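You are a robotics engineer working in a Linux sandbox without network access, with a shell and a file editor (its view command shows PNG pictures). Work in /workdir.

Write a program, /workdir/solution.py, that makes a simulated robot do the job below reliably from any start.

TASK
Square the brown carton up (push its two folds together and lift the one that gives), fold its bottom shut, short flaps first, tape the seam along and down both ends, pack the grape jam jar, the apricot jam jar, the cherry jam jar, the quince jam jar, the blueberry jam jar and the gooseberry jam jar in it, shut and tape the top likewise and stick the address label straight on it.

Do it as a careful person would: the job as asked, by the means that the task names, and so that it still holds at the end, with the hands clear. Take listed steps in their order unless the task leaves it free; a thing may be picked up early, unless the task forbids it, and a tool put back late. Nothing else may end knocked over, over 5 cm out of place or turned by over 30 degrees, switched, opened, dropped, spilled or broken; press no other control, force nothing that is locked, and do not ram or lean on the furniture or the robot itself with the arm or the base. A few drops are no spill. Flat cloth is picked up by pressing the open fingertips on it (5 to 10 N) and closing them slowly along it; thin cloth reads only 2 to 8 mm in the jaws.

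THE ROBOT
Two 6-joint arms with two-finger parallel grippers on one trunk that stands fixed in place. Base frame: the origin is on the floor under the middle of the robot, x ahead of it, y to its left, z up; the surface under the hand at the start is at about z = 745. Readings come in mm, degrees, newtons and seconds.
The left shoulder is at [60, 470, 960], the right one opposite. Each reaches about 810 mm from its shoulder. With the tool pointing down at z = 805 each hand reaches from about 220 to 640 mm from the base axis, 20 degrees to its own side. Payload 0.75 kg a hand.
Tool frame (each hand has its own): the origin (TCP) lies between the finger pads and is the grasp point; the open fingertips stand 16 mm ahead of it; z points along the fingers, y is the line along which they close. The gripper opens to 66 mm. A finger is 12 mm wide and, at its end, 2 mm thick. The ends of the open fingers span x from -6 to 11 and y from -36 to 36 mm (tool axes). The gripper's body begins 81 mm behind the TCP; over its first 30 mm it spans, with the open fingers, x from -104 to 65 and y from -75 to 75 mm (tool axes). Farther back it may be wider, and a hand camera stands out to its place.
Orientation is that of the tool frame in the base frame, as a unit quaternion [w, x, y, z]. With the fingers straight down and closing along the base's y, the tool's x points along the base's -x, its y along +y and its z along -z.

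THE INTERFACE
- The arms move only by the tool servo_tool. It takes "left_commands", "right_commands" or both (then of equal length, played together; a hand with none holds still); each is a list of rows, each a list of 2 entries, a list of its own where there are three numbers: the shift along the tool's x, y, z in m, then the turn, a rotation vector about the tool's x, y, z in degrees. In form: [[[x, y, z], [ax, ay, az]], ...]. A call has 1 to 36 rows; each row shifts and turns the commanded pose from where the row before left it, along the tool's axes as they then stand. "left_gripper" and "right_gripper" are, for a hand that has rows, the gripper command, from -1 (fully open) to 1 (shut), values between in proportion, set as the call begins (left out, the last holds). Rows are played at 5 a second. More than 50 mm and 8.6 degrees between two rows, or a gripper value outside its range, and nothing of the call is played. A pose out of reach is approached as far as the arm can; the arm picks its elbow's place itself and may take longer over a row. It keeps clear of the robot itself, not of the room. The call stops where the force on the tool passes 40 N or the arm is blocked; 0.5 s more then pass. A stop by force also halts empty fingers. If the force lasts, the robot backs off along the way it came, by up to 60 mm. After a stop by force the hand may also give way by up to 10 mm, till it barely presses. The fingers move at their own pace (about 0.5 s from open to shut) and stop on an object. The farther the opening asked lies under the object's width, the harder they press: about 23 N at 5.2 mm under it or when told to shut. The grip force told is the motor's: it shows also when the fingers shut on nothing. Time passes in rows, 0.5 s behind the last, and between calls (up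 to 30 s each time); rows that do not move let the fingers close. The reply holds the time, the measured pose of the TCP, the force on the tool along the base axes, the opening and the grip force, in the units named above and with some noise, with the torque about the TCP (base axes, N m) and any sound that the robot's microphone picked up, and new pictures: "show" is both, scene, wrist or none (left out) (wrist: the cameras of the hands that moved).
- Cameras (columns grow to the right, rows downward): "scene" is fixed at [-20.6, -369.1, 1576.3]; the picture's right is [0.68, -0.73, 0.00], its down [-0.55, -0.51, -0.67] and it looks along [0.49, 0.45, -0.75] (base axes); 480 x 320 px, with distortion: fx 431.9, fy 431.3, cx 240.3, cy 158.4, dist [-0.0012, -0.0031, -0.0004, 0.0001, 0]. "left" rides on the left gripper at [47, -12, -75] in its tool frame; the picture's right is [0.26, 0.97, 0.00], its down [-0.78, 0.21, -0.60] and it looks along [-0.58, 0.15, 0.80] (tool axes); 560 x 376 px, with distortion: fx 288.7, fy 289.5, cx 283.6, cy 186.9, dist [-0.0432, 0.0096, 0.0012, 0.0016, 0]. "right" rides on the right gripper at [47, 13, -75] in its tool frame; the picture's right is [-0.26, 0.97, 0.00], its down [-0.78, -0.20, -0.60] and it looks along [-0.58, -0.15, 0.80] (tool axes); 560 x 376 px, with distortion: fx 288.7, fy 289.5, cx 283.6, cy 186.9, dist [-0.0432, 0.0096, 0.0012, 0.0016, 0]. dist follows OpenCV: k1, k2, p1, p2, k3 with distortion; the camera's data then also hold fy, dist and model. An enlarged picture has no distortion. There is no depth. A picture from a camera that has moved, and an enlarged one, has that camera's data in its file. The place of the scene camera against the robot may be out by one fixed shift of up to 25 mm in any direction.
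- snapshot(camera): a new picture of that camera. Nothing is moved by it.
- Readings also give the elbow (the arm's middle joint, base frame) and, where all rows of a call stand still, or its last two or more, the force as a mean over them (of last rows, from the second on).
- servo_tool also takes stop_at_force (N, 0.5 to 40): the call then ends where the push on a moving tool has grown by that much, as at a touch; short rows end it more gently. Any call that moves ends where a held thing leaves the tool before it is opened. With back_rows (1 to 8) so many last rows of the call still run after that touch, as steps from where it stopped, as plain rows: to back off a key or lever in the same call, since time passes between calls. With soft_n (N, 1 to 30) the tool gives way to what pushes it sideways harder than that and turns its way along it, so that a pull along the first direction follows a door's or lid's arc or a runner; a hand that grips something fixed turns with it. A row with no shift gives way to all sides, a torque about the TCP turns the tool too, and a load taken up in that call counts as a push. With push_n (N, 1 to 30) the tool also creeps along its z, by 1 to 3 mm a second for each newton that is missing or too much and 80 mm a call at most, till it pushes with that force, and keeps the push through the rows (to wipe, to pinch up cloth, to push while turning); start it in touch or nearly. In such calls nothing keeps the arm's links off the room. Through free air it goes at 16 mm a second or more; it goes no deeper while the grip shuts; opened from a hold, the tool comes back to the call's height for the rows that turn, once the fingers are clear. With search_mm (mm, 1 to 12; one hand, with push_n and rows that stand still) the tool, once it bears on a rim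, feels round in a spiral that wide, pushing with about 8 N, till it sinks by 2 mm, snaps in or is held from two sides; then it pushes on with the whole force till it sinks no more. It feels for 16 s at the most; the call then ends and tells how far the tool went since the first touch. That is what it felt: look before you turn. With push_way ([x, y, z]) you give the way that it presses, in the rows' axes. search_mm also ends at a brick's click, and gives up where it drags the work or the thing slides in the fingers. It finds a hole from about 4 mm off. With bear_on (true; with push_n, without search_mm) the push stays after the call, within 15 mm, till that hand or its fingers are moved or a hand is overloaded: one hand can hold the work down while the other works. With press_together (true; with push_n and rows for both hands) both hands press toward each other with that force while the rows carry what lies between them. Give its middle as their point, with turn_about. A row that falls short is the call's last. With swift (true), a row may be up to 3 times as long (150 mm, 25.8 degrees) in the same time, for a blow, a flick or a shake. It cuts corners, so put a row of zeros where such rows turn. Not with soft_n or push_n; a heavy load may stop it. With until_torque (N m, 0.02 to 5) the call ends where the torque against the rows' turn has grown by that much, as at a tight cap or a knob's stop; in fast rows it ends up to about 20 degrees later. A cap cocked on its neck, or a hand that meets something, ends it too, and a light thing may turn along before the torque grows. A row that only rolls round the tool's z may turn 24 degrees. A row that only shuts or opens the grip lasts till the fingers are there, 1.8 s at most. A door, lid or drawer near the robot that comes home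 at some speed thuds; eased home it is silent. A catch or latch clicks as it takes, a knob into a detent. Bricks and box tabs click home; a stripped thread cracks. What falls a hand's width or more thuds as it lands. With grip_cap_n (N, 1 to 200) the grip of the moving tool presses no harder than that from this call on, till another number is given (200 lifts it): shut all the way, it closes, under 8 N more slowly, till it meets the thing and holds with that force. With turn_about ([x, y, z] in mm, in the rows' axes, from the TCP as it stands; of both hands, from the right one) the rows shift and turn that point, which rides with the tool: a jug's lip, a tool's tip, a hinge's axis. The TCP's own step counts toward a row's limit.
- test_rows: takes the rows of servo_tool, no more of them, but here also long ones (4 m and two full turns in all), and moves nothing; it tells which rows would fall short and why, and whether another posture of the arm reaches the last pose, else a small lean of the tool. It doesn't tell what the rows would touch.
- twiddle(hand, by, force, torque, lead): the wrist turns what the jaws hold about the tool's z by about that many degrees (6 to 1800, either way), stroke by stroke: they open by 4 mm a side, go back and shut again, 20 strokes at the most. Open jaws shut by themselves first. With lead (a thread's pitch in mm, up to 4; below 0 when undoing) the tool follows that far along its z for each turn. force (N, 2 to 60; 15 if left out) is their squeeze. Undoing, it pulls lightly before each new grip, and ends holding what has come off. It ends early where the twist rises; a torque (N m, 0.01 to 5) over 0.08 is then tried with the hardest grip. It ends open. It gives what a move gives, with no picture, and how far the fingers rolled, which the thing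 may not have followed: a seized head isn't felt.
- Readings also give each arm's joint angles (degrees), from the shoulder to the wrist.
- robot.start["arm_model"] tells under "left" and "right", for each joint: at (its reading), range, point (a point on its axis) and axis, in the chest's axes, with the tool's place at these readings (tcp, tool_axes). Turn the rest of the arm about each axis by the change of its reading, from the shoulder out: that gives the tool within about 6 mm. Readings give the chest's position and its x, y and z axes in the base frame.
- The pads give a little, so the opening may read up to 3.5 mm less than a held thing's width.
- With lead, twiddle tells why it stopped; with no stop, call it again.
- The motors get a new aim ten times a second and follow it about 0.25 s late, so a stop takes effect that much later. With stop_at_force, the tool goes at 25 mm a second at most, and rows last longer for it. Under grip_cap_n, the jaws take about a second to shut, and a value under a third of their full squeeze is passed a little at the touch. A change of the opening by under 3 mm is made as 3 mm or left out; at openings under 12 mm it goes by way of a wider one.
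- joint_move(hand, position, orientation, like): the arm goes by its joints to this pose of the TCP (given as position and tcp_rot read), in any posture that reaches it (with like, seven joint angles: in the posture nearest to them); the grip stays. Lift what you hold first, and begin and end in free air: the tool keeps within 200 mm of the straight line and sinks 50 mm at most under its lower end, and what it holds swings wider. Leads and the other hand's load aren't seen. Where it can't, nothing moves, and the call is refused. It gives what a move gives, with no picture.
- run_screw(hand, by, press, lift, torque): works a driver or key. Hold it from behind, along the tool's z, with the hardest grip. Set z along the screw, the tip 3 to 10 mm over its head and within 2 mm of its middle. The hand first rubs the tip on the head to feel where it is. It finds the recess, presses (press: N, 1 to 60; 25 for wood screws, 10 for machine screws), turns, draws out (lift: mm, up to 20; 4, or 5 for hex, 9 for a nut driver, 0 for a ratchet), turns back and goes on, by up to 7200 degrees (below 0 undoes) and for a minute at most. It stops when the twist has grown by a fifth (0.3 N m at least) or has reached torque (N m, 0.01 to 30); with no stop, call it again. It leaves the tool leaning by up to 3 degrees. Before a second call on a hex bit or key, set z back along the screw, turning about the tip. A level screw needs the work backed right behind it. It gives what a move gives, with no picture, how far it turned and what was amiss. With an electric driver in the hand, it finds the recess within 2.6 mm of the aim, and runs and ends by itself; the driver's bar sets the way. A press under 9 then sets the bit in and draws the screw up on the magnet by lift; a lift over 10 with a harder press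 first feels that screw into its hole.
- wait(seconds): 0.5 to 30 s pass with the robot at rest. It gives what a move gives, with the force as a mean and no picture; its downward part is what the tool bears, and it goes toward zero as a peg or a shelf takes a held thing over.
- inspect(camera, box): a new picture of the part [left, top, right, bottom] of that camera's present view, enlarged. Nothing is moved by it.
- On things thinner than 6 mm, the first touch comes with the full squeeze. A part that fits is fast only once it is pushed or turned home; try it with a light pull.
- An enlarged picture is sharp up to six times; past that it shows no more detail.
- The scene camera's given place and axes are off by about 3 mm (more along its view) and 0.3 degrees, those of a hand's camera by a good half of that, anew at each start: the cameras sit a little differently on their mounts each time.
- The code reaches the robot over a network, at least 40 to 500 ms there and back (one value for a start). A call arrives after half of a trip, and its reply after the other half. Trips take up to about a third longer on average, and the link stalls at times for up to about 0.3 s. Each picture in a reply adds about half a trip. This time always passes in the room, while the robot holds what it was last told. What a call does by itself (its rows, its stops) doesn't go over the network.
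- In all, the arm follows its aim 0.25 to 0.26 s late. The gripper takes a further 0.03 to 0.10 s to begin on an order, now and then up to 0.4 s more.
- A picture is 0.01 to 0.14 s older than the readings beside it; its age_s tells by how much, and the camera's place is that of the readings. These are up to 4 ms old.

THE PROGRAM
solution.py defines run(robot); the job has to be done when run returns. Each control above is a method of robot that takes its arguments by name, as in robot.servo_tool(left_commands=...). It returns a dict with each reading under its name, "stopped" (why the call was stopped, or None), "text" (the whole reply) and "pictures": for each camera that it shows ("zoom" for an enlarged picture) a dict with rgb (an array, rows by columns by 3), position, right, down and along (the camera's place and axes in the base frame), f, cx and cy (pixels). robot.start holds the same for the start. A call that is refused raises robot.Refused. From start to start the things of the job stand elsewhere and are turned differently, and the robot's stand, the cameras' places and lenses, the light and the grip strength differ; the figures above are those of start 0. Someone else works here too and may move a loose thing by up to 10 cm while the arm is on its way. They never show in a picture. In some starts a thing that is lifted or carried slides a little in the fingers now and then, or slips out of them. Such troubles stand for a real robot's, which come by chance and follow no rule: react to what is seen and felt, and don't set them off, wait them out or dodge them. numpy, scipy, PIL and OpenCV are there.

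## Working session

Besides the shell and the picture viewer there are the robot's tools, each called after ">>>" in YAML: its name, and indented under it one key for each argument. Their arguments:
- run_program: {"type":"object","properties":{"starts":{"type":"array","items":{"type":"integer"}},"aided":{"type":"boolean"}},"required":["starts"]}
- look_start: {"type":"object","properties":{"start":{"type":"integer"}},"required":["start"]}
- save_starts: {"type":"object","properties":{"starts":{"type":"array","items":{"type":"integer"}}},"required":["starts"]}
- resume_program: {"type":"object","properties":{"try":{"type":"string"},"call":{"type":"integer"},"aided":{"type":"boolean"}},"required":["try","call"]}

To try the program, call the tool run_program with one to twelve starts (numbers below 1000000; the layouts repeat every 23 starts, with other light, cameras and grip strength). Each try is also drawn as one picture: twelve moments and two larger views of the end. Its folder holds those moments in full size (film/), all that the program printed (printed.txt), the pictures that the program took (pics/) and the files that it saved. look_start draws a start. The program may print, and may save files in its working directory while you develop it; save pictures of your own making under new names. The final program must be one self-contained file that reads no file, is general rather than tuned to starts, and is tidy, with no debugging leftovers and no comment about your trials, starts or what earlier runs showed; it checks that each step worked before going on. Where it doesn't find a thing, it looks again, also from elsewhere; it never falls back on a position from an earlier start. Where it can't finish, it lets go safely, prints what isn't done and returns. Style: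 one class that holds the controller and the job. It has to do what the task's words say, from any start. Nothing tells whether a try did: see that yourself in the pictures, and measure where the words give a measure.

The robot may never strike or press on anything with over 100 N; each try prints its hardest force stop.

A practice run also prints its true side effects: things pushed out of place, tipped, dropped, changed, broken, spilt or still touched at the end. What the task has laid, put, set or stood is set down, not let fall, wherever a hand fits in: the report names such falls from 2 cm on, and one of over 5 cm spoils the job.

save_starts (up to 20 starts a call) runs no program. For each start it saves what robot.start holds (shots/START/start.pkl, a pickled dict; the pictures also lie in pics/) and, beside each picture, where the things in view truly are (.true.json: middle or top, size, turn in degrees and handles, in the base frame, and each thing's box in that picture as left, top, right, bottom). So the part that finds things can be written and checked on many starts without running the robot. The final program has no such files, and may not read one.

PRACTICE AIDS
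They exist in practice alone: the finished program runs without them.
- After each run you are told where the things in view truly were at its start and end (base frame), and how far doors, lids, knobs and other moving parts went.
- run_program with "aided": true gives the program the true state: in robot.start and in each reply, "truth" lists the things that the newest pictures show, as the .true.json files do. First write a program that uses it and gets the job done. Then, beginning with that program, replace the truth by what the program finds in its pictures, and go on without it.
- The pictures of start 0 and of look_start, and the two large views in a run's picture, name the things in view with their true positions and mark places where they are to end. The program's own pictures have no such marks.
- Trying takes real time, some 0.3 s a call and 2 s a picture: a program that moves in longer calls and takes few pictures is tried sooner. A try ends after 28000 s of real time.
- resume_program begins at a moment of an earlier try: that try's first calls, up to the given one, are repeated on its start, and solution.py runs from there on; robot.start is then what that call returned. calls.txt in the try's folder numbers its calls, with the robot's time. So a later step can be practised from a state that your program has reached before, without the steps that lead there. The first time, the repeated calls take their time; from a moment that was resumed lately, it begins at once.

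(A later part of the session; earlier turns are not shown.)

```bash
cd /workdir && sed -n 520,755p p5_job.py
```

```text
        """Take the tape gun by its handle, and hold it ready beyond the carton's far end."""
        yaw = self.places["tape gun"][2]
        self.find("right", "tape gun", yaw, 80 * heading(yaw) - 30 * EZ, rises=(75, 66), distances=(320, 350))
        self.seat, place = GRASP, self.places["tape gun"]
        pose = self.resting_gun(place)
        self.go("right", ahead(backed(pose, 70)), pose)
        self.move("right", ahead(backed(pose, 35)), grip=56)
        self.confirm_thing("right", "tape gun")
        self.settle("right", 1.5)
        self.move("right", pose, step=10)
        if not 14 < self.grip("right", 0) < 28:
            raise RuntimeError("the jaws missed the tape gun")
        self.things.pop("tape gun")
        self.gun_home = self.gun_home or tuple(place)
        self.way_back["right"] = self.put_gun
        self.bear_gun(GRASP + vec(-1, 0, 1.5))
        self.shift("right", 30 * EZ, step=6)
        self.move("right", ahead(self.resting_gun(place, 70, 18)), step=12, turn=3)
        self.check_gun()
        self.go("right", *[self.taping(*key) for key in TAPE_WAY])
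        self.check_gun()

    def bear_gun(self, seat):
        point, R = seat_of(seat)
        self.seat, self.load["right"] = seat, (GUN_MASS, (GUN_CENTRE - point) @ R, (skin(GUN, 30) - point) @ R)

    def see_gun(self):
        """See how the gun sits in the jaws now."""
        seat, support = fit_seat(self.view("right"))
        self.note_seat(seat, support)
        if borne_out(support) > 0.17:
            self.bear_gun(seat)

    def check_gun(self):
        self.see_gun()
        if abs(self.seat - GRASP).max() > 9:
            raise RuntimeError("the tape gun has slid in the jaws")
        self.plan_taping()

    def put_gun(self):
        """Lay the gun back where it was first taken, or as near as the arm gets with it as it sits in the jaws."""
        def way(place):
            return [ahead(self.resting_gun(place, 70, 18)), self.resting_gun(place, 25), self.resting_gun(place)]

        def score(place):
            return min(self.suits("right", way(place), [])[0], gaps(skin(bulk("tape gun", place)), self.fixed()[1:]).min() - 12)

        self.see_gun()
        place, _ = best([self.gun_home + vec(on, 0, turn) for on in (0, 18, 32) for turn in (0, 12, -12)], score, -9)
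        if np.linalg.norm((self.aim("right")[0] - way(place)[0][0])[:2]) > 20:
            self.go("right", *way(place))
            self.see_gun()
        _, above, pose = way(place)
        self.move("right", above)
        self.move("right", pose, step=4)
        self.release("right")
        self.put("tape gun", place)
        self.gun_home = None
        self.move("right", pose, pose, pose)
        self.grip("right", 56)
        self.draw_off("right")

    def run_tape(self, press):
        """Roll tape up the far wall, along the seam and down the near wall, and cut it there.

        On the far wall the gun stands steep, or its side plate would keep the roller off. On the near one it gives in
        the jaws, and the hand follows up.
        """
        (M, u, v), (point, R) = self.upright(), seat_of(self.seat)
        spot, shift = (ROLLER - point) @ R, np.zeros(3)

        def roll(*keys, step=6, push=None, give=0):
            self.move("right", *[self.taping(*key, shift + give) for key in keys], step=step, turn=3, about=spot,
                      push=None if push is None else push[0] * u + push[1] * EZ)
            self.note_roller(M + 50.25 * EZ + shift, u)

        self.heard = ""
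        for harder in range(3):
            roll((135, 25, -19), (130, -35, -18), step=15, push=(0, 0))
            roll((121, -35, -14), (116, -35, -13), step=3)
            wall = self.bear("right", -(7 + harder) * u, spot)
            roll((116, -10, -13), step=4, give=wall)
            if "rip" in self.heard:
                break
            self.note("NO RIP")
            roll((130, -10, -18), push=(0, 0))
        else:
            roll((135, 50, -19))
            raise RuntimeError("the tape doesn't stick to the carton")
        shift += wall
        roll((116, 4, -16), (109, 16, -19), step=4, push=(-1, 0))
        roll((92, 17, -19), (92, 12, -19), step=4, push=(0, 0))
        shift += self.bear("right", -12 * EZ, spot)
        roll((50, 12, -19), step=8)
        self.hold_aside(M, u, v)
        roll((-40, 12, -25), (-95, 12, -40), step=10)
        roll((-108, 12, -45), step=4, push=(-2, -8))
        roll((-122, 8, -48), (-126, -4, -51), step=4, push=(0, 0))
        roll((-122, -14, -55), (-116, -14, -55), step=2)
        shift += self.bear("right", 6 * u, spot, 6)
        give = np.zeros(3)
        for height in (-22, -31, -40):
            give += self.bear("right", press * u, spot, max(0, 18 - give @ u))
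            self.note("  give", round(give @ u))
            roll((-116, height, -55), step=4, give=give)
        for farther in (0, 2, 4):
            roll((-115, -42 - farther, -48), (farther / 2 - 114, -42 - farther, farther - 36), push=(6, 0), give=give / 2)
            if "snap" in self.heard:
                break
            self.note("NO SNAP")
        roll((-126, -38, -36), push=(0, 0))
        roll((-136, -10, -36), (-140, 30, -30))
        self.note("heard", self.heard)
        self.shift("left", 60 * EZ, push=0 * EZ)
        roll((-100, 55, -28), (0, 55, -25), (135, 50, -19), step=20)

    def hold_aside(self, M, u, v):
        """The left hand leaves the seam and holds the carton down beside it."""
        def pressing(roll, height):
            return tips_at(M + 52 * v - 15 * u + (HINGE[0] + 5 + height) * EZ, frame(slant(-v, 45), y=roll * u))

        side = self.plan("left", pressing, [(1,), (-1,)], [(50,), (0,)])
        self.move("left", *[moved(self.aim("left"), by) for by in (15 * EZ, 60 * EZ - 30 * u + 60 * v)],
                  step=12, push=0 * EZ)
        self.go("left", side(50), side(0))
        self.move("left", side(0), step=8)
        self.move("left", side(-1), side(-1), push=-25 * EZ)

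    def taped(self):
        """Look at the shut carton from both ends: does tape run along the seam and down them?"""
        M, u, v = self.upright()
        top, seams, walls = M + (HINGE[0] + BOARD / 2) * EZ, [], []

        def covered(points):
            pixels = project(view, points[:, None] + vec(-50, -42, 42, 50, -10, 0, 10)[:, None] * v)
            yellow = sample(likeness(view, "card"), pixels)[..., 3]
            return np.median(yellow[:, 4:], 1) - np.median(yellow[:, :4], 1) > 0.15

        for hand in HANDS:
            end = SIDE[hand] * u
            view = self.look(hand, top + 80 * end, yaw_of(-end) - 30 * SIDE[hand], (45, 55), (280, 240))
            self.park(hand)
            seams.append(covered(top + np.arange(-88, 89, 8)[:, None] * u))
            walls.append(covered(top + (LONG + BOARD) * end - np.arange(10, 31, 5)[:, None] * EZ).mean())
            self.note_views("taped", [view])
        self.note("  tape", np.any(seams, 0).mean(), walls)
        return np.any(seams, 0).mean() > 0.9 and min(walls) > 0.7

    def close_end(self, empty):
        """Shut the upper flaps and tape them; a strip that falls short gets another over it, up to three."""
        while not (self.strips[empty] and is_shut(self.box) and self.taped()):
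            self.find_carton(self.box, *[changed(self.box, upper=SPRUNG)] * bool(is_shut(self.box)))
            if self.strips[empty] >= 3:
                if not is_shut(self.box):
                    raise RuntimeError("the tape doesn't hold the flaps")
                self.undone.append("taping down both ends")
                return
            self.centre(not empty)
            self.shut_flaps(empty)
            self.mark("shut%d" % empty)
            self.tape_end(empty)

    def tape_end(self, empty):
        self.seat = GRASP
        self.plan_taping()
        self.persist(self.take_gun, partial(self.let_go, "right"))
        self.run_tape(7 + self.strips[empty])
        self.strips[empty] += 1
        self.put_gun()
        self.find_carton()

    # ------------------------------------------------------------------ turning over

    def righting(self, lying):
        """A hand and its poses that stand the carton from its side on its shut end, and how well they suit."""
        end, walls = self.at_work(lying), plates(lying)[:4]

        def score(option):
            poses = carrying(lying, end, 5, 2, 0, *option[1:])
            return min(self.suits(option[0], poses, width=50)[0], self.suits(option[0], poses[:2], walls, 50)[0] + 10)

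        option, value = best(product(HANDS, (30, 15, 0, -15, -30), (30, 22), (1, -1)), score)
        self.note("righting", option, round(value))
        return option and (option[0], carrying(lying, end, 5, 2, 0, *option[1:]), end), value

    def tip_over(self):
        """Lift the carton by its end walls near an upper edge, and lay it on its side as it swings round."""
        M, _, v = self.upright()
        yaw, corner = self.box[2], M - 56 * v + 34 * EZ

        def lying(x, y, turned):
            return carton(x, y, turned, 90, 180 - self.box[4], lower=SHUT)

        def keys(x, y, turned):
            end, across = vec(x, y, TABLE + 129.5) + 34 * heading(turned + 90), heading(turned + 90)
            return [(corner + 40 * EZ, yaw, -25, 15), (corner, yaw, -25, 8), (corner, yaw, -25, 0),
                    (corner + 25 * EZ, yaw, -25, 0), (end - 80 * across + 80 * EZ, turned, -25, 0)] + [
                (end - 80 * (1 - t) * across + 80 * (1 - t**1.6) * EZ, turned, 15 - 25 * t, 0)
                for t in np.linspace(0, 1, 7)] + [(end, turned, -10, 4), (end + 50 * EZ, turned, -20, 20)]

        def planned(*place):
            return {hand: self.choose(hand, partial(tipping, hand), [(1,), (-1,)], keys(*place)) for hand in HANDS}

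        def score(place):
            value = gaps(outline(lying(*place)), self.fixed()).min()
            if value > 0:
                value = min(value, *[found[1] for found in planned(*place).values()])
            return min(value, self.righting(lying(*place))[1]) if value > 0 else value - 20

        places = sorted(product((380, 365, 395, 350), range(-55, 86, 20), (-60, -50, -70, -80)),
                        key=lambda place: abs(place[0] - 380) + abs(place[1] - M[1] - 5) + 2 * abs(place[2] + 60))
        place, value = best(places, score, enough=6)
        self.note("TIP", place, round(value))
        if value < -10:
            raise RuntimeError("there is no room to turn the carton over")
        self.clasp({hand: found[0] for hand, found in planned(*place).items()}, keys(*place),
                   [(3, 4, 6), (4, 5, 10), (5, 12, 10)])
        self.find_carton(lying(*place), self.box)

    def turn_over(self):
        """From whatever state the carton has got to, stand it on its taped end."""
        if self.box[3] < 45 and not is_shut(self.box, lower=True):
            self.centre()
            self.tip_over()
        if self.box[3] > 45:
            found, value = self.righting(self.box)
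            if value < -8:
                raise RuntimeError("no hand reaches the lying carton's flap")
            self.carry(*found)
        if self.box[3] > 45 or not is_shut(self.box, lower=True):
            raise RuntimeError("the carton hasn't turned over")

    # ------------------------------------------------------------------ packing

    def spread_flaps(self):
        """Bend the short flaps outward, to make room for the hand."""
```

```bash
cd /workdir && cat p3_ctl.py
```

```text
class Packer:
    """The controller of both arms, the camera work and the job.

    Whatever goes wrong in a step raises RuntimeError; the step is then tried anew from a fresh look.
    """

    def __init__(self, robot):
        self.robot, self.last = robot, robot.start
        self.arm = dict(AS_READ)
        self.errors = {hand: np.zeros(14) for hand in HANDS}
        self.load = {hand: NO_LOAD for hand in HANDS}
        self.command, self.q, self.slack, self.push = {}, {}, {}, {}
        self.things = {"unseen": [block((0, -900, 0), (900, 900, TABLE + 110)),
                                  block((0, -320, 0), (20, 320, 400), vec(590, 0, TABLE), rot(EY, 20))]}
        self.tint = {hand: np.zeros(2) for hand in HANDS}
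        self.places, self.doubts, self.way_back, self.jar, self.sought = {}, {}, {}, None, set()
        self.box, self.gun_home, self.seat, self.steepest, self.swerve = None, None, GRASP, -13, 0
        self.heard, self.strips, self.undone = "", [0, 0], []
        for hand in HANDS:
            self.resync(hand)

    # ------------------------------------------------------------------ arm control

    def call(self, tool, **arguments):
        reply = getattr(self.robot, tool)(**arguments)
        if "left_position" in reply:
            self.last = reply
        self.heard += str(reply.get("heard", ""))
        return reply

    def read_pose(self, hand):
        w, x, y, z = self.last[hand + "_tcp_rot"]
        return vec(*self.last[hand + "_position"]), Rotation.from_quat([x, y, z, w]).as_matrix()

    def read_joints(self, hand):
        q = np.delete(vec(*self.last[hand + "_joint angles"]), 2)
        exact = ik(AS_READ[hand], self.read_pose(hand), q)
        return q if exact is None or abs(exact - q).max() > 1 else exact

    def measured(self, hand):
        """Where the tool truly is."""
        return fk(self.arm[hand], self.read_joints(hand) + self.errors[hand][:6])

    def aim(self, hand):
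        """Where the tool was last meant to be."""
        return fk(self.arm[hand], self.q[hand])

    def lag(self, hand, spot=TIP):
        """How far a point of the tool is from where it was meant to be."""
        (p, R), (p0, R0) = self.measured(hand), self.aim(hand)
        return p + R @ spot - p0 - R0 @ spot

    def resync(self, hand):
        """Take the present pose as the commanded one, as the robot does after a stop."""
        self.command[hand] = self.read_pose(hand)
        self.q[hand] = self.read_joints(hand) + self.errors[hand][:6]
        self.slack[hand], self.push[hand] = np.zeros(6), np.r_[0, 0, 0, TIP]

    def release(self, hand):
        """Note that the hand holds nothing any more; a jar will be somewhere under it."""
        if hand == "left" and self.jar:
            self.put(self.jar, vec(*self.measured(hand)[0][:2], LID_LEVEL))
            self.jar = None
        self.load[hand] = NO_LOAD
        self.way_back.pop(hand, None)

    def motor_pose(self, hand):
        """The pose to command so that the soft joints come to their aim against gravity, friction and the push."""
        give = sag(self.arm[hand], self.q[hand], self.load[hand], self.push[hand])
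        drag = (FRICTION + FRICTION_OF_LOAD * abs(give)) * self.slack[hand]
        return fk(AS_READ[hand], self.q[hand] - give + drag - self.errors[hand][:6])

    def check(self, reply, hands):
        short = [hand for hand in hands if f"{hand} hand out of reach" in reply["text"]]
        for hand in HANDS if reply["stopped"] else short:
            self.resync(hand)
        for hand in hands:
            if f"({hand} hand): the held thing left" in (reply["stopped"] or ""):
                self.release(hand)
        if reply["stopped"] or short:
            raise RuntimeError(reply["stopped"] or f"the {short[0]} hand fell short")

    def play(self, paths, grips=None, pushes=None, **options):
        """Move the hands through their lists of poses together, and let them come to rest.

        On the way each hand's push goes over to the one given: a force and, if not the fingertips, its place.
        """
        count, plans = max(len(poses) for poses in paths.values()), {}
        for hand, poses in paths.items():
            angles = follow(self.arm[hand], poses, self.q[hand])
            if angles is None or margin(angles - self.errors[hand][:6]) < 1.5:
                raise RuntimeError(f"the {hand} hand can't reach its place")
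            angles = [self.q[hand], *angles] + [angles[-1]] * (count + 2 - len(poses))
            slack, old, plans[hand] = self.slack[hand], self.push[hand], []
            new = np.r_[(pushes or {}).get(hand, old), TIP][:6]
            for k, (before, q) in enumerate(zip(angles, angles[1:])):
                slack = np.clip(slack + (q - before) / 0.15, -1, 1)
                plans[hand].append((q, slack, old + (new - old) * min(1, (k + 1) / count)))
            plans[hand].append((angles[-1], np.zeros(6), new))
        for first in range(0, count + 3, 36):
            arguments = dict(options)
            for hand, plan in plans.items():
                rows = arguments[hand + "_commands"] = []
                for self.q[hand], self.slack[hand], self.push[hand] in plan[first:first + 36]:
                    (p0, R0), (p, R) = self.command[hand], self.motor_pose(hand)
                    share = 1 / max(1, np.linalg.norm(p - p0) / 49, np.linalg.norm(rotvec(R0.T @ R)) / 8.5)
                    shift, turn = share * (p - p0), share * rotvec(R0.T @ R)
                    rows.append([(shift @ R0 / 1000).tolist(), turn.tolist()])
                    self.command[hand] = p0 + shift, R0 @ rot(turn)
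                if hand in (grips or {}):
                    arguments[hand + "_gripper"] = float(1 - np.clip(grips[hand], 0, 66) / 33)
            self.check(self.call("servo_tool", **arguments), paths)

    def move(self, hand, *waypoints, step=20.0, turn=6.0, about=TIP, grip=None, push=None, **options):
        poses = line(self.aim(hand), waypoints or [self.aim(hand)] * 2, step, turn, about)
        self.play({hand: poses}, None if grip is None else {hand: grip},
                  None if push is None else {hand: np.r_[push, about]}, **options)

    def move_both(self, makers, *keys, step=12.0, grip=None, pushes=None):
        """Both hands go in step through the poses that their makers give for the keys."""
        paths = {hand: [self.aim(hand)] for hand in HANDS}
        for key in keys:
            legs = {hand: line(paths[hand][-1], [makers[hand](*key)], step) for hand in HANDS}
            count = max(len(leg) for leg in legs.values())
            for hand, leg in legs.items():
                (p0, R0), (p, R) = paths[hand][-1], leg[-1]
                paths[hand] += [tips_at((p0 + R0 @ TIP) * (1 - t) + (p + R @ TIP) * t, R0 @ rot(rotvec(R0.T @ R), t))
                                for t in np.arange(1, count + 1) / count]
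        self.play({hand: poses[1:] for hand, poses in paths.items()},
                  None if grip is None else dict.fromkeys(HANDS, grip), pushes)

    def shift(self, hand, by, **options):
        self.move(hand, moved(self.aim(hand), by), **options)

    def grip(self, hand, width, **options):
        self.move(hand, grip=width, **options)
        return self.last[hand + "_gripper_width"]

    def settle(self, hand, within=1.2):
        """In free air, close up on the aim."""
        for _ in range(4):
            if np.linalg.norm(self.lag(hand)) < within:
                return
            error = self.q[hand] - self.read_joints(hand) - self.errors[hand][:6]
            self.slack[hand] = np.sign(error) * (abs(error) * LEVERS > within / 4)
            self.play({hand: [self.aim(hand)]})

    def bear(self, hand, force, spot=TIP, most=12.0):
        """Press with the force, and tell how far from the aim the surface was met; the aim goes there."""
        way, total = unit(force), 0.0
        self.move(hand, push=force, about=spot)
        for _ in range(3):
            further = np.clip(total + self.lag(hand, spot) @ way, -most, most) - total
            if abs(further) < 1.5:
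                break
            self.shift(hand, further * way, step=3)
            total += further
        return total * way

    def glide(self, hand, q):
        """Take a load gently to these joint angles, if the wrist needn't go straight on the way."""
        start = self.q[hand]
        if not self.load[hand][0] or min(start[4] * np.sign(q[4]), abs(q[4])) < 12:
            return False
        shares = (1 - cos(np.linspace(0, 180, 4 + int((abs(q - start) * LEVERS).max() / 13)))) / 2
        self.play({hand: [fk(self.arm[hand], start + share * (q - start)) for share in shares[1:]]})
        return True

    def swing(self, hand, q):
        """Go straight to these joint angles, by the joints, unless the tool would stray so far that the robot wouldn't."""
        before = self.q[hand]
        way = np.array([fk(self.arm[hand], between)[0] for between in np.linspace(before, q, 13)])
        if np.linalg.norm(way - np.linspace(way[0], way[-1], 13), axis=1).max() > 170 or way[:, 2].min() < way[::12, 2].min() - 40:
            return False
        self.q[hand], self.slack[hand], self.push[hand] = q, np.zeros(6), np.r_[0, 0, 0, TIP]
        position, axes = self.motor_pose(hand)
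        x, y, z, w = Rotation.from_matrix(axes).as_quat().tolist()
        try:
            reply = self.call("joint_move", hand=hand, position=position.tolist(), orientation=[w, x, y, z],
                              like=np.insert(q - self.errors[hand][:6], 2, 0).tolist())
        except self.robot.Refused:
            self.q[hand] = before
            return False
        self.command[hand] = position, axes
        self.check(reply, [hand])
        if abs(self.read_joints(hand) + self.errors[hand][:6] - q).max() > 15:
            self.q[hand] = ik(self.arm[hand], self.aim(hand), self.read_joints(hand))
            raise RuntimeError(f"the {hand} arm came into another posture")
        return True

    # ------------------------------------------------------------------ planning

    def fixed(self, *but):
        """Blocks round everything on the table but the carton and the things named."""
        return [PLATFORM] + [b for name, blocks in self.things.items() if name not in but for b in blocks]

    def other_arm(self, hand):
        other = HANDS[hand == "left"]
        return arm_blocks(self.arm[other], self.q[other])

    def around(self, hand):
        """Blocks round all that a hand has to keep clear of on its way."""
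        return self.fixed() + self.other_arm(hand) + ([] if self.box is None else plates(self.box))

    def suits(self, hand, poses, blocks=None, width=66.0, q=None):
        """How well a path suits the arm (below 0: not at all), and its joint angles in the best posture."""
        arm = self.arm[hand]
        if any(ik(arm, pose) is None for pose in poses):
            return -999.0, None
        poses = line(poses[0], poses, 35, 12)
        firsts = [ik(arm, poses[0], flip=flip) for flip in (0, 1)] if q is None else [q]
        angles = max((follow(arm, poses, first) for first in firsts), key=comfort)
        value, blocks = comfort(angles), self.fixed() if blocks is None else blocks
        if value > -15 and blocks:
            value = min(value, min(clearance(arm, q, blocks, width) for q in angles) - 3)
        return value, angles

    def choose(self, hand, maker, options, keys, blocks=None, width=66.0, enough=10):
        """The maker of poses bound to the option that suits the arm at the keys, and how well it does."""
        def score(option):
            return self.suits(hand, [maker(*option, *key) for key in keys], blocks, width)[0]

        option, value = best(options, score, enough)
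        self.note("choose", hand, round(value), option)
        return partial(maker, *option or ()), value

    def plan(self, hand, *arguments, **options):
        maker, value = self.choose(hand, *arguments, **options)
        if value < -8:
            raise RuntimeError(f"the {hand} hand has no room")
        return maker

    def room(self, hand, q, blocks):
        """The distance of the arm and its load from the blocks."""
        room, points = clearance(self.arm[hand], q, blocks), self.load[hand][2]
        if len(points):
            p, R = fk(self.arm[hand], q)
            room = min(room, gaps(p + points @ R.T, blocks).min())
        return room

    def route(self, hand, goal, wide=30):
        """Joint angles by way of which the arm gets to the goal through free air, if it can with so wide a berth."""
        arm, start = self.arm[hand], self.q[hand]
        blocks = self.around(hand) + [TABLE_TOP]
        ends = [(q, self.room(hand, q, blocks)) for q in (start, goal)]

        def free(a, b):
            return all(self.room(hand, q, blocks) >= min(wide, *[room - 3 + abs(q - end).max() / 2 for end, room in ends])
                       for q in np.linspace(a, b, 3 + int(abs(b - a).max() / 3))[1:-1])

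        def exits(q):
            pose = fk(arm, q)
            ways = [ik(arm, moved(backed(pose, back), up * EZ), q)
                    for up, back in ((70, 0), (50, 50), (0, 80), (150, 0), (130, 80))]
            return [[]] + [[way] for way in ways if margin(way) > 6 and free(q, way)]

        if free(start, goal):
            return [goal]
        random = np.random.default_rng(0)
        pairs = sorted(product(exits(start), exits(goal)), key=lambda pair: len(pair[0] + pair[1]))
        for attempt in range(len(pairs) + 400):
            (out, back), between = pairs[attempt % len(pairs)], []
            if attempt >= len(pairs):
                share = random.random(6) if attempt % 2 else random.random()
                q = start + (goal - start) * share + random.normal([0, -15, -10, 0, 0, 0], [15, 15, 15, 20, 20, 20])
                if margin(q) < 8 or abs(q[4]) < 12 or q[2] < 30 or self.room(hand, q, blocks) < wide:
                    continue
                between = [q]
            legs = (out or [start]) + between + (back or [goal])
            if all(free(a, b) for a, b in zip(legs, legs[1:])):
                return out + between + back + [goal]
        if wide > 6:
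            return self.route(hand, goal, wide - 12)
        raise RuntimeError(f"the {hand} arm finds no free way")

    def go(self, hand, *poses):
        """Travel through free air to the first pose, in the posture that suits all of them best."""
        value, angles = self.suits(hand, poses, [])
        if value < -10:
            raise RuntimeError(f"the {hand} hand can't reach its place")
        legs = self.route(hand, angles[0])
        while legs:
            if self.glide(hand, legs[0]) or self.swing(hand, legs[0]):
                legs.pop(0)
            elif abs(legs[0] - self.q[hand]).max() > 8:
                halts = [self.q[hand] + share * (legs[0] - self.q[hand]) for share in (0.5, 0.35, 0.65)]
                legs.insert(0, best(halts, lambda q: abs(q[4]))[0])
            else:
                raise RuntimeError(f"the {hand} arm finds no free way")

    def go_both(self, makers, keys):
        for hand in HANDS:
            self.go(hand, *[makers[hand](*key) for key in keys])

    def park(self, hand):
        """Take the hand aside, to where its camera overlooks the middle of the table."""
        pose = looking(hand, vec(350, 0, TABLE + 80), 78 * SIDE[hand], 45, 520)
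        if np.linalg.norm(self.aim(hand)[0] - pose[0]) > 20:
            self.go(hand, pose)
        if self.last[hand + "_gripper_width"] < 60:
            self.grip(hand, 66)
```

```bash
cd /workdir && sed -n 1,330p p1_geo.py
```

```text
"""Set up a flat carton, pack six jam jars in it, tape it shut and label it."""
from contextlib import suppress
from functools import cache, partial
from heapq import heappop, heappush
from itertools import product, takewhile

import cv2
import numpy as np
from scipy.spatial.transform import Rotation

HANDS = ("left", "right")
SIDE = {"left": -1, "right": 1}
EX, EY, EZ = np.eye(3)
TABLE = 745.0

# The arm: its six joints leave out the third reading, which never moves.
LIMITS = np.array([[-175, 175], [-104, 70], [2, 178], [-175, 175], [-105, 126], [-175, 175.0]])
PEDESTAL, UPPER_ARM, FOREARM, HAND, ELBOW_BEND = 127.0, 305.94, 300.0, 199.7, 11.31
FRICTION = np.array([0.245, 0.19, 0.41, 0.09, 0.09, 0.26])
FRICTION_OF_LOAD = np.array([0, 0.37, 0, 0, 0, 0])
SOFTNESS = np.array([0.65, 0.169, 0.144, 0.58, 0.412, 0.93])
LEVERS = np.array([8, 8, 6, 3, 3.5, 0.8])
TIP = np.array([3, 0, 16.0])
NO_LOAD = 0.0, np.zeros(3), np.zeros((0, 3))

# The carton: half its inner length and width, its board, and its flaps (long, short).
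LONG, SHORT, BOARD = 100.0, 70.0, 3.5
HINGE, FLAP = (48.5, 44.5), (70.0, 71.0)
OPEN, SPRUNG, SHUT = (0, 0, 0, 0), (52, 85, 52, 85), (90, 90, 90, 90)
WORK_YAW = -36.5
CARTON_SPREAD = np.array([15, 15, 8, 0, 10, 12, 12, 12, 12, 2, 2, 2, 2])
FLAT_SPREAD = CARTON_SPREAD * (np.arange(13) < 3)
# Where along the flat's edges the hands may squeeze it.
ALONGS = range(-70, 136, 34)

# The jars in the order of packing, and where they go in the carton.
JARS = ("grape", "apricot", "cherry", "quince", "blueberry", "gooseberry")
SLOTS = ((1, -1), (-1, -1), (1, 1), (-1, 1), (0, -1), (0, 1))
JAR_RADIUS, JAR_HEIGHT, LID_LEVEL = 25.0, 57.0, TABLE + 67

# The tape gun in its own frame: from the middle of the handle, x toward the roller and z along the roll's axis.
ROLL, ROLLER = np.array([129, 25.5, 0.0]), np.array([234.5, -34, 0.0])
GRASP = np.array([48, -7, 34.0])
GUN_LEVEL, GUN_MASS, GUN_CENTRE = TABLE + 29, 0.62, np.array([109, 28, 0.0])
# The outline of the roller's way round the carton: along the seam, above it, and the gun's tilt.
TAPE_WAY = ((135, 50, -19), (130, -35, -18), (118, -35, -13), (116, -10, -13), (109, 16, -19), (-40, 12, -25),
            (-108, 12, -45), (-131, -4, -51), (-127, -14, -55), (-121, -40, -55), (-114, -42, -36), (-145, 30, -30),
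            (0, 55, -25))

LABEL_LENGTH, LABEL_WIDTH, LABEL_LEVEL = 114.0, 76.0, TABLE + 75

# Colours, as log ratios of red to green and green to blue: the table's, and for others their angle in that plane,
# how far it may be off and their least depth.
WOOD = np.array([0.33, 0.38])
HUES = {"grape": (-52, 40, 0.1), "apricot": (65, 18, 0.45), "cherry": (7, 28, 0.2), "quince": (86, 18, 0.3),
        "blueberry": (-116, 35, 0.15), "gooseberry": (120, 30, 0.2), "red": (7, 30, 0.2)}


# ---------------------------------------------------------------------- vectors and poses

def vec(*a):
    return np.array(a, float)


def unit(v):
    return np.asarray(v, float) / np.linalg.norm(v)


def rot(axis, degrees=1.0):
    return cv2.Rodrigues(np.asarray(axis, float) * np.radians(degrees))[0]


def rotvec(R):
    return Rotation.from_matrix(R).as_rotvec(degrees=True)


def cos(degrees):
    return np.cos(np.radians(degrees))


def sin(degrees):
    return np.sin(np.radians(degrees))


def wrap(degrees):
    return (degrees + 180) % 360 - 180


def heading(yaw):
    return vec(cos(yaw), sin(yaw), 0)


def yaw_of(way):
    return np.degrees(np.arctan2(way[1], way[0]))


def slant(toward, lean):
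    """The way down, leaning by so many degrees toward a level way."""
    return toward * sin(lean) - EZ * cos(lean)


def frame(z, x=None, y=None):
    """Axes with the given z, and x or y as near as may be to the one given."""
    z = unit(z)
    if x is None:
        x = np.cross(y, z)
    x = unit(x - z * (z @ x))
    return np.c_[x, np.cross(z, x), z]


def down(yaw=0.0, pitch=0.0, roll=0.0):
    """Tool axes with the fingers down; a negative pitch leans them toward the yaw's way."""
    return rot(EZ, yaw) @ rot(EY, pitch) @ rot(EX, roll) @ np.diag([-1.0, 1, -1])


def tips_at(point, R):
    """The pose that has the middle of the fingertips at the point."""
    return point - R @ TIP, R


def moved(pose, by):
    return pose[0] + by, pose[1]


def backed(pose, distance):
    return moved(pose, -distance * pose[1][:, 2])


def behind(pose):
    """By how much the wrist is farther back than the robot's own body allows near the table."""
    return 178 - (pose[0] - HAND * pose[1][:, 2])[0]


def ahead(pose):
    return moved(pose, max(0, behind(pose)) * EX)


def fork(point, way, lean, side, roll, width):
    """The rear finger's pad at the point, to push along a level way; the hand leans back, and aside by `side`."""
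    R = rot(way, side) @ frame(slant(way, lean), x=roll * np.cross(way, EZ))
    across = R[:, 1] * np.sign(R[:, 1] @ way)
    return tips_at(point + across * width / 2 + 6 * abs(sin(side)) * EZ, R)


def claw(point, way, aside, rise, roll):
    """One open finger's pad at the point, facing along the way and upward; the hand comes in from aside."""
    face = (way * cos(12) - aside * sin(12)) * cos(22) + EZ * sin(22)
    level = unit(np.cross(EZ, face))
    level *= np.sign(level @ aside)
    upward = np.cross(face, level)
    back = level * cos(rise) + upward * np.sign(upward[2]) * sin(rise)
    R = frame(-back * cos(5) - face * sin(5), y=roll * (face * cos(5) - back * sin(5)))
    return tips_at(point + R @ vec(-6 * np.sign(R[:, 0] @ way), 33 * roll, 0), R)


def looking(hand, target, yaw, rise, distance):
    """The pose from which the hand's camera sees the target between the open fingers."""
    way, camera = slant(heading(yaw), 90 - rise), vec(47, 12.5 * SIDE[hand], -75)
    R = frame(way, y=heading(yaw + 90)) @ frame(6 * EZ - camera, y=EY).T
    return target - distance * way - R @ camera, R


def line(start, waypoints, step=30.0, turn=6.0, about=TIP):
    """Poses along straight legs, on which the tool point `about` moves evenly."""
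    (p0, R0), poses = start, []
    for p, R in waypoints:
        v, a, b = rotvec(R0.T @ R), p0 + R0 @ about, p + R @ about
        n = int(np.ceil(max(1, np.linalg.norm(p - p0) / step, np.linalg.norm(v) / turn)))
        for t in np.arange(1, n + 1) / n:
            Rt = R0 @ rot(v, t)
            poses.append((a + (b - a) * t - Rt @ about, Rt))
        p0, R0 = p, R
    return poses


def best(options, score, enough=10.0):
    """The first option that scores enough, else the best one, with its score."""
    top = None, -9999.0
    for option in options:
        value = score(option)
        if value >= enough:
            return option, value
        if value > top[1] + 0.3:
            top = option, value
    return top


# ---------------------------------------------------------------------- the arms

def arm_at(hand, tilt=(0, 0)):
    """An arm's side, shoulder and base axes, with its pedestal tilted about x and y."""
    axes = rot((*tilt, 0))
    return SIDE[hand], vec(60, -470 * SIDE[hand], 960 - PEDESTAL) + PEDESTAL * axes[:, 2], axes


AS_READ = {hand: arm_at(hand) for hand in HANDS}


def off_shoulder(hand, pose):
    """How far the hand keeps from the upright through its own shoulder."""
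    return min(np.linalg.norm((p - AS_READ[hand][1])[:2]) for p in (pose[0], backed(pose, HAND)[0]))


def chain(arm, q):
    """Elbow, wrist, tool axes and joint axes at these joint angles."""
    s, shoulder, base = arm
    R1 = base @ rot(EZ, s * q[0])
    R3 = R1 @ rot(EY, q[1] + q[2])
    R4 = R3 @ rot(EZ, s * q[3])
    R = R4 @ rot(EY, q[4]) @ rot(EZ, s * q[5])
    elbow = shoulder + R1 @ vec(sin(q[1] + ELBOW_BEND), 0, cos(q[1] + ELBOW_BEND)) * UPPER_ARM
    axes = np.array([s * R1[:, 2], R1[:, 1], R1[:, 1], s * R3[:, 2], R4[:, 1], s * R[:, 2]])
    return elbow, elbow + R3[:, 2] * FOREARM, R, axes


def fk(arm, q):
    _, wrist, R, _ = chain(arm, q)
    return wrist + R[:, 2] * HAND, R


def ik(arm, pose, near=None, flip=0):
    """Joint angles for a pose: those nearest to `near`, else with the given wrist flip; None if out of reach."""
    (s, shoulder, base), (p, R) = arm, pose
    w = (p - R[:, 2] * HAND - shoulder) @ base
    d = np.linalg.norm(w)
    if not 60 < d < UPPER_ARM + FOREARM - 1:
        return None
    lift = np.degrees(np.arccos((UPPER_ARM**2 + d * d - FOREARM**2) / (2 * UPPER_ARM * d)))
    bend = np.degrees(np.arccos((UPPER_ARM**2 + FOREARM**2 - d * d) / (2 * UPPER_ARM * FOREARM)))
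    q1, q2, q3 = yaw_of(w), np.degrees(np.arccos(w[2] / d)) - lift - ELBOW_BEND, 180 - bend + ELBOW_BEND
    M = (base @ rot(EZ, q1) @ rot(EY, q2 + q3)).T @ R
    q4, q5, q6 = yaw_of(M[:, 2]), np.degrees(np.arccos(np.clip(M[2, 2], -1, 1))), yaw_of((-M[2, 0], M[2, 1]))
    both = [vec(s * q1, q2, q3, s * q4, q5, s * q6),
            vec(s * q1, q2, q3, s * wrap(q4 + 180), -q5, s * wrap(q6 + 180))]
    if near is None:
        return both[flip]
    return min((near + wrap(q - near) for q in both), key=lambda q: abs(q - near).sum())


def follow(arm, poses, q):
    """Joint angles along the poses, going on from q; None if one is out of reach."""
    angles = []
    for pose in poses:
        q = None if q is None else ik(arm, pose, q)
        if q is None:
            return None
        angles.append(q)
    return np.array(angles)


def margin(q):
    """Degrees left to the nearest joint limit."""
    return -999.0 if q is None else min((q - LIMITS[:, 0]).min(), (LIMITS[:, 1] - q).min())


def comfort(angles):
    """How far a run of joint angles keeps from the limits, a straight wrist and a straight elbow."""
    if angles is None:
        return -999.0
    return 2 * min(margin(angles) - 6, (angles[:, 4] * np.sign(angles[0, 4])).min() - 10, angles[:, 2].min() - 28)


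def sag(arm, q, load, push):
    """Degrees by which each joint gives way to gravity and to the tool's push.

    The load is a mass and its place in the tool; the push is a force in the base frame and its place in the tool.
    """
    elbow, wrist, R, axes = chain(arm, q)
    shoulder, weight = arm[1], -9.81 * EZ
    forces = [((shoulder + elbow) / 2, 0.55 * weight), ((elbow + wrist) / 2, 0.78 * weight),
              (wrist + R @ vec(-9, 0, 95), 0.87 * weight), (wrist + R @ (load[1] + HAND * EZ), load[0] * weight),
              (wrist + R @ (push[3:] + HAND * EZ), -push[:3])]
    places, forces = np.array(forces).transpose(1, 0, 2)
    pivots = zip([shoulder] * 2 + [elbow] + [wrist] * 3, (0, 0, 1, 2, 2, 2), axes)
    return SOFTNESS * [np.cross(places[k:] - pivot, forces[k:]).sum(0) @ axis for pivot, k, axis in pivots] / 1000


# ---------------------------------------------------------------------- shapes and distances

def block(low, high, place=(0, 0, 0), axes=np.eye(3)):
    """A box from corner to corner in the given frame, as its middle, axes and half sizes."""
    low, high = vec(*low), vec(*high)
    return place + axes @ (low + high) / 2, axes, abs(high - low) / 2


def skin(blocks, spacing=20.0):
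    """Points all over the faces of the blocks."""
    points = []
    for middle, axes, half in blocks:
        grid = np.stack(np.meshgrid(*[np.linspace(-1, 1, 2 + int(2 * h / spacing)) for h in half]), -1).reshape(-1, 3)
        points.append(middle + (grid[abs(grid).max(1) == 1] * half) @ axes.T)
    return np.concatenate(points)


def gaps(points, blocks):
    """Each point's distance from the nearest block; negative inside one."""
    out = np.full(len(points), 99.0)
    centre, radius = (points.max(0) + points.min(0)) / 2, np.linalg.norm(np.ptp(points, axis=0)) / 2
    for middle, axes, half in blocks:
        if (abs((centre - middle) @ axes) - half).max() < radius + 40:
            d = abs((points - middle) @ axes) - half
            out = np.minimum(out, np.sqrt((np.maximum(d, 0) ** 2).sum(1)) + np.minimum(d.max(1), 0))
    return out


# The gripper's body in the tool frame: rail, hand camera, depth camera and motor.
BODY = [block((-22, -75, -108), (22, 75, -81)), block((20, -28, -104), (65, 28, -76)),
        block((-104, -23, -147), (-40, 23, -103)), block((-42, -32, -200), (28, 32, -108))]
BODY_SKIN = skin(BODY, 24)
PLATFORM = block((-300, -700, 774), (184, 700, 845))
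TABLE_TOP = block((0, -900, TABLE - 99), (999, 900, TABLE))
GUN = [block((-65, -11, -15), (70, 11, 15)), block((70, -30, -29), (180, 78, 29)),
       block((150, -47, -29), (246, 0, 29))]


def bulk(name, x):
    """Blocks round the named thing, given its place and its yaw (of a jar: the height of its lid)."""
    place, axes = vec(*x[:2], TABLE), rot(EZ, x[2])
    if name in JARS:
        return [block((-23, -23, 0), (23, 23, x[2] - TABLE), place)]
    return {"tape gun": [(place + axes @ middle + (GUN_LEVEL - TABLE) * EZ, axes, half) for middle, _, half in GUN],
            "label": [block((-33, -60, 0), (85, 60, 75), place, axes), block((-60, -41, 50), (57, 41, 76), place, axes)],
            "board": [block((-135, -90, -30), (135, 90, 10), place, axes)],
            "leaflet": [block((0, -210, 0), (20, 210, 282), place, axes @ rot(EY, 20))]}[name]


def finger_skin(width):
    """Points on the edges of both tapered fingers, from their tips back."""
    t = np.linspace(0, 90, 10)
    x, inner, outer = np.minimum(6 + 0.33 * t, 30), 0.09 * t, np.minimum(2 + 0.42 * t, 24)
```

```bash
cd /workdir && sed -n 330,570p p1_geo.py
```

```text
    x, inner, outer = np.minimum(6 + 0.33 * t, 30), 0.09 * t, np.minimum(2 + 0.42 * t, 24)
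    return np.stack([np.c_[TIP[0] + a * x, b * (width / 2 + y), TIP[2] - t]
                     for a in (-1, 1) for b in (-1, 1) for y in (inner, outer)], 1).reshape(-1, 3)


def clearance(arm, q, blocks, width=66.0):
    """The distance of hand and forearm from the blocks; only the fingers may come down to the table."""
    elbow, wrist, R, _ = chain(arm, q)
    hand = wrist + (np.r_[BODY_SKIN, finger_skin(width)] + HAND * EZ) @ R.T
    return min(gaps(hand, blocks).min(), gaps(np.linspace(wrist, elbow, 9), blocks).min() - 42,
               hand[:len(BODY_SKIN), 2].min() - TABLE)


def arm_blocks(arm, q):
    elbow, wrist, R, _ = chain(arm, q)
    p = wrist + HAND * R[:, 2]
    return [(p + R @ middle, R, half) for middle, _, half in BODY] + [
        block((-20, -45, -81), (20, 45, -20), p, R),
        block((-40, -40, -30), (40, 40, FOREARM), wrist, frame(elbow - wrist, x=EZ + 0.01))]


# ---------------------------------------------------------------------- the jars

def jar_axis(x):
    """The way from a jar's foot to its lid. Its state is its lid's x and y, its yaw, its lid's z, and its tilt."""
    return -slant(-heading(x[2]), x[4])


def jar_middle(x):
    return x[[0, 1, 3]] - (JAR_HEIGHT / 2 - 5) * jar_axis(x)


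def across_jar(middle, yaw, lean, roll):
    """The jaws on both sides of a jar's middle, leaning toward the yaw's way."""
    R = frame(slant(heading(yaw), lean), y=roll * heading(yaw + 90))
    return tips_at(middle + TIP[2] * R[:, 2], R)


# ---------------------------------------------------------------------- the carton

def carton(x, y, yaw, roll=0, skew=90, upper=OPEN, lower=OPEN):
    """A carton's state. Its own z runs from the lower to the upper flaps; `skew` is 90 when it is square.

    The flaps are given by how far they are folded in, on the walls at its -y, +x, +y and -x.
    """
    return vec(x, y, yaw, roll, skew, *upper, *lower)


def carton_corners(state):
    side = vec(cos(state[4]), sin(state[4]), 0)
    return [a * LONG * EX + b * SHORT * side for a, b in ((-1, -1), (1, -1), (1, 1), (-1, 1))]


def own_plates(state):
    """The four walls and the eight flaps as blocks, in the carton's own frame."""
    corners, walls, flaps = carton_corners(state), [], [[], []]
    for k in range(4):
        a, b = corners[k], corners[(k + 1) % 4]
        half, hinge = (LONG, SHORT)[k % 2], HINGE[k % 2]
        along = (b - a) / (2 * half)
        axes = np.array([[along[0], -along[1], 0], [along[1], along[0], 0], [0, 0, 1]])
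        middle = (a + b) / 2 - BOARD / 2 * axes[:, 1]
        walls.append((middle, axes, vec(half, BOARD / 2, hinge)))
        for end, sign in enumerate((1, -1)):
            turned = axes @ rot(EX, -sign * state[5 + 4 * end + k])
            flaps[end].append((middle + sign * (hinge * EZ + FLAP[k % 2] / 2 * turned[:, 2]), turned,
                               vec(half - 2, BOARD / 2, FLAP[k % 2] / 2)))
    return walls + flaps[0] + flaps[1]


def carton_pose(state, own=None):
    """The carton's middle and axes as it rests on the table."""
    K = rot(EZ, state[2]) @ rot(EX, state[3])
    lowest = min(K[2] @ middle - abs(K[2] @ axes) @ half for middle, axes, half in own or own_plates(state))
    return vec(state[0], state[1], TABLE - lowest), K


def plates(state):
    own = own_plates(state)
    M, K = carton_pose(state, own)
    return [(M + K @ middle, K @ axes, half) for middle, axes, half in own]


def hinge_of(M, way, long):
    """The middle of the upper hinge whose flap folds along the way."""
    return M - ((SHORT if long else LONG) + BOARD / 2) * way + HINGE[not long] * EZ


def on_flap(M, way, long, angle, radius):
    """A point on the outside of that flap, folded in by the angle."""
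    return hinge_of(M, way, long) + rot(np.cross(EZ, way), angle) @ (radius * EZ - BOARD / 2 * way)


def pinching(state, flap, angle, radius, along, lean, roll):
    """The jaws on an upper flap of the upright carton, from above and leaning along the flap."""
    middle, axes, half = plates(state)[flap]
    way, edge = axes[:, 1], -axes[:, 0]
    turn = rot(edge, angle)
    return tips_at(middle + half[2] * EZ + turn @ (radius * EZ + along * edge),
                   turn @ frame(slant(edge, lean), y=roll * way))


def changed(state, place=None, yaw=None, roll=None, skew=None, upper=None):
    new = state.copy()
    for part, value in ((slice(2), place), (2, yaw), (3, roll), (4, skew), (slice(5, 9), upper)):
        if value is not None:
            new[part] = value
    return new


def opened(flat):
    """The flat as it springs back once its far fold has been raised."""
    return changed(flat, flat[:2] - 15 * heading(flat[2])[:2], skew=39)


def is_shut(state, lower=False):
    return state[5 + 4 * lower:9 + 4 * lower].min() > 72


def plainest(state):
    """The same carton, told so that a lying open one has a skew under 90, and a flat one has no bent flaps."""
    x, y, yaw, roll, skew = state[:5]
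    if roll > 45 and skew > 100 and not is_shut(state, lower=True):
        return plainest(carton(x, y, wrap(yaw + 180), roll, 180 - skew, state[[9, 12, 11, 10]], state[[5, 8, 7, 6]]))
    return carton(x, y, yaw, roll, np.clip(skew, 1.5, 15)) if skew < 15 else state


def postures(state):
    """The ways in which the carton may have come to rest, were it let fall or knocked over."""
    x, y, yaw = state[:3]
    if not is_shut(state) and not is_shut(state, lower=True):
        return [carton(x, y, yaw, *posture) for posture in ((90, 2), (90, 40), (90, 85), (0, 40), (0, 90), (0, 140))]
    return [carton(x, y, yaw, upper=upper, lower=lower) for upper, lower in ((SHUT, OPEN), (OPEN, SHUT), (SHUT, SHUT))] + [
        carton(x, y, yaw, 90, lower=SHUT)]


def outline(*states):
    return np.concatenate([skin(plates(state), 40) for state in states])


def ground(state):
    """The point of the table under the carton's middle, and the level ways along and across the carton."""
    return vec(state[0], state[1], TABLE), heading(state[2]), heading(state[2] + 90)


def diagonal(skew):
    """The length of the diagonal between the two folds, and its angle from the long walls."""
    half = LONG * EX + SHORT * heading(skew)
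    return 2 * np.linalg.norm(half), yaw_of(half)


# ---------------------------------------------------------------------- how the hands meet the carton

def squeezing(hand, turn, along, roll, state, gap=0, up=0):
    """Both open fingers against the edge of the flat that faces this way from its length."""
    middle, out, edge = ground(changed(state, yaw=state[2] + turn))
    half = LONG + SHORT + 2 if turn % 180 == 0 else HINGE[0] + FLAP[0]
    out = out * -SIDE[hand]
    return tips_at(middle + along * edge + (half + gap + 6) * out + (up + 1) * EZ, frame(slant(-out, 8), x=roll * out))


def pinning(side, state, along, lean, turn, roll, across, height):
    """The shut fingers, aslant, on the ledge by which the flat's lower flap juts out on the right (side 1) or left.

    Once they are on it, the hand leans back out of the way of the rising walls.
    """
    middle, u, v = ground(state)
    v = side * v
    way = rot(EZ, side * turn) @ v
    R = frame(slant(way, np.interp(across, (104, 108), (47, lean))), x=roll * np.cross(way, EZ))
    return tips_at(middle + along * u - (across + 1 + 6 * abs(sin(turn))) * v + (height + 1.4) * EZ, R)


def hooking(side, aside, rise, state, angle, beyond=0, radius=2 * SHORT):
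    """One finger behind the flat's far fold, which has risen by the angle."""
    middle, u, v = ground(state)
    point = middle + (LONG - SHORT + beyond + radius * cos(angle)) * u + side * aside * v + radius * sin(angle) * EZ
    return claw(point, -u, side * v, rise, side)


def fold_line(state):
    """The yaw of the line through the standing tube's two folds, from right to left."""
    return (state[2] + diagonal(state[4])[1]) % 180


def cradling(hand, state, skew, gap=0, width=26):
    """The half-open jaws round a fold of the standing tube, as it is squeezed from this state to that skew."""
    length, angle = diagonal(skew)
    out = -SIDE[hand] * heading(fold_line(state) - angle + skew / 2)
    point = vec(*state[:2], TABLE + 138) - SIDE[hand] * (length / 2 + gap) * heading(fold_line(state))
    R = frame(slant(-out, 60), x=-EZ)
    depth = (width / 2 * cos(skew / 2) - BOARD) / sin(skew / 2)
    return tips_at(point - depth * out + 6 * R[:, 0] * np.sign(R[:, 0] @ out), R)


def carrying(start, end, lift, flap, along, turn, pitch, roll):
    """Poses that take an upper long flap in the jaws, lift the carton by it and set it down in another state.

    The jaws bend the flap outward: by the pitch as they take it, and then by as much as the carton's weight does.
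    The carton hangs aslant, most of all the tall tube; so once its lower edge is down, the hand goes outward.
    """
    own, outward = own_plates(start), (flap - 1) * EY
    point, out = own[flap][0] + vec(along, 0, HINGE[0] + 14), rot(EZ, end[2]) @ outward
    sway = (0 if is_shut(end, lower=True) else 22) * out

    def holding(share, bend):
        (M, K), bent = carton_pose(start + (end - start) * share, own), rot(np.cross(EZ, outward), bend)
        return tips_at(M + K @ point, K @ bent @ frame(rot(EY, turn) @ -EZ, y=roll * EY))

    taking, down_again = holding(0, pitch), moved(holding(1, 8), 3 * EZ + 10 * out)
    held = [moved(holding(share, 10), lift * EZ - share * sway) for share in np.linspace(max(pitch - 10, 0) / 90, 1, 10)]
    landing = moved(down_again, 14 * EZ - 14 * out - sway)
    return [moved(taking, 75 * carton_pose(start, own)[1][:, 2]), taking, *held, landing, down_again, backed(down_again, 80)]


def folding(M, way, long, width, along, lean, side, roll, angle, radius, out=0):
    """A finger's pad on the outside of a flap."""
    point = on_flap(M, way, long, angle, radius) + along * np.cross(EZ, way) - out * way
    return fork(point, way, lean, side, roll, width)


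def creeping(M, way, along, side, roll, angle, radius, out=0, lean=None):
    """The shut fingers on the outside of a long flap, with the hand far over to one end of it."""
    edge = np.cross(EZ, way)
    lean = np.interp(angle, (0, 90), (28, 10)) if lean is None else lean
    point = on_flap(M, way, True, angle, radius) + along * edge - out * way + 6 * sin(side) * EZ
    return tips_at(point, rot(edge, -lean) @ frame(slant(edge, side), y=roll * way))


def tipping(hand, roll, point, yaw, swing, gap):
    """A finger's pad on an end wall, level with the point."""
    way = -SIDE[hand] * heading(yaw)
    R = rot(heading(yaw), -swing) @ frame(slant(way, 30), x=roll * heading(yaw + 90))
    return tips_at(point - (LONG + BOARD + gap) * way + 33 * R[:, 1] * np.sign(R[:, 1] @ way), R)


def gun_axes(u, tilt):
    """The gun's axes as it runs against the way u, roller down; a negative tilt has the roller trail."""
    x, z = slant(-u, tilt), np.cross(u, EZ)
    return np.c_[x, np.cross(z, x), z]
```

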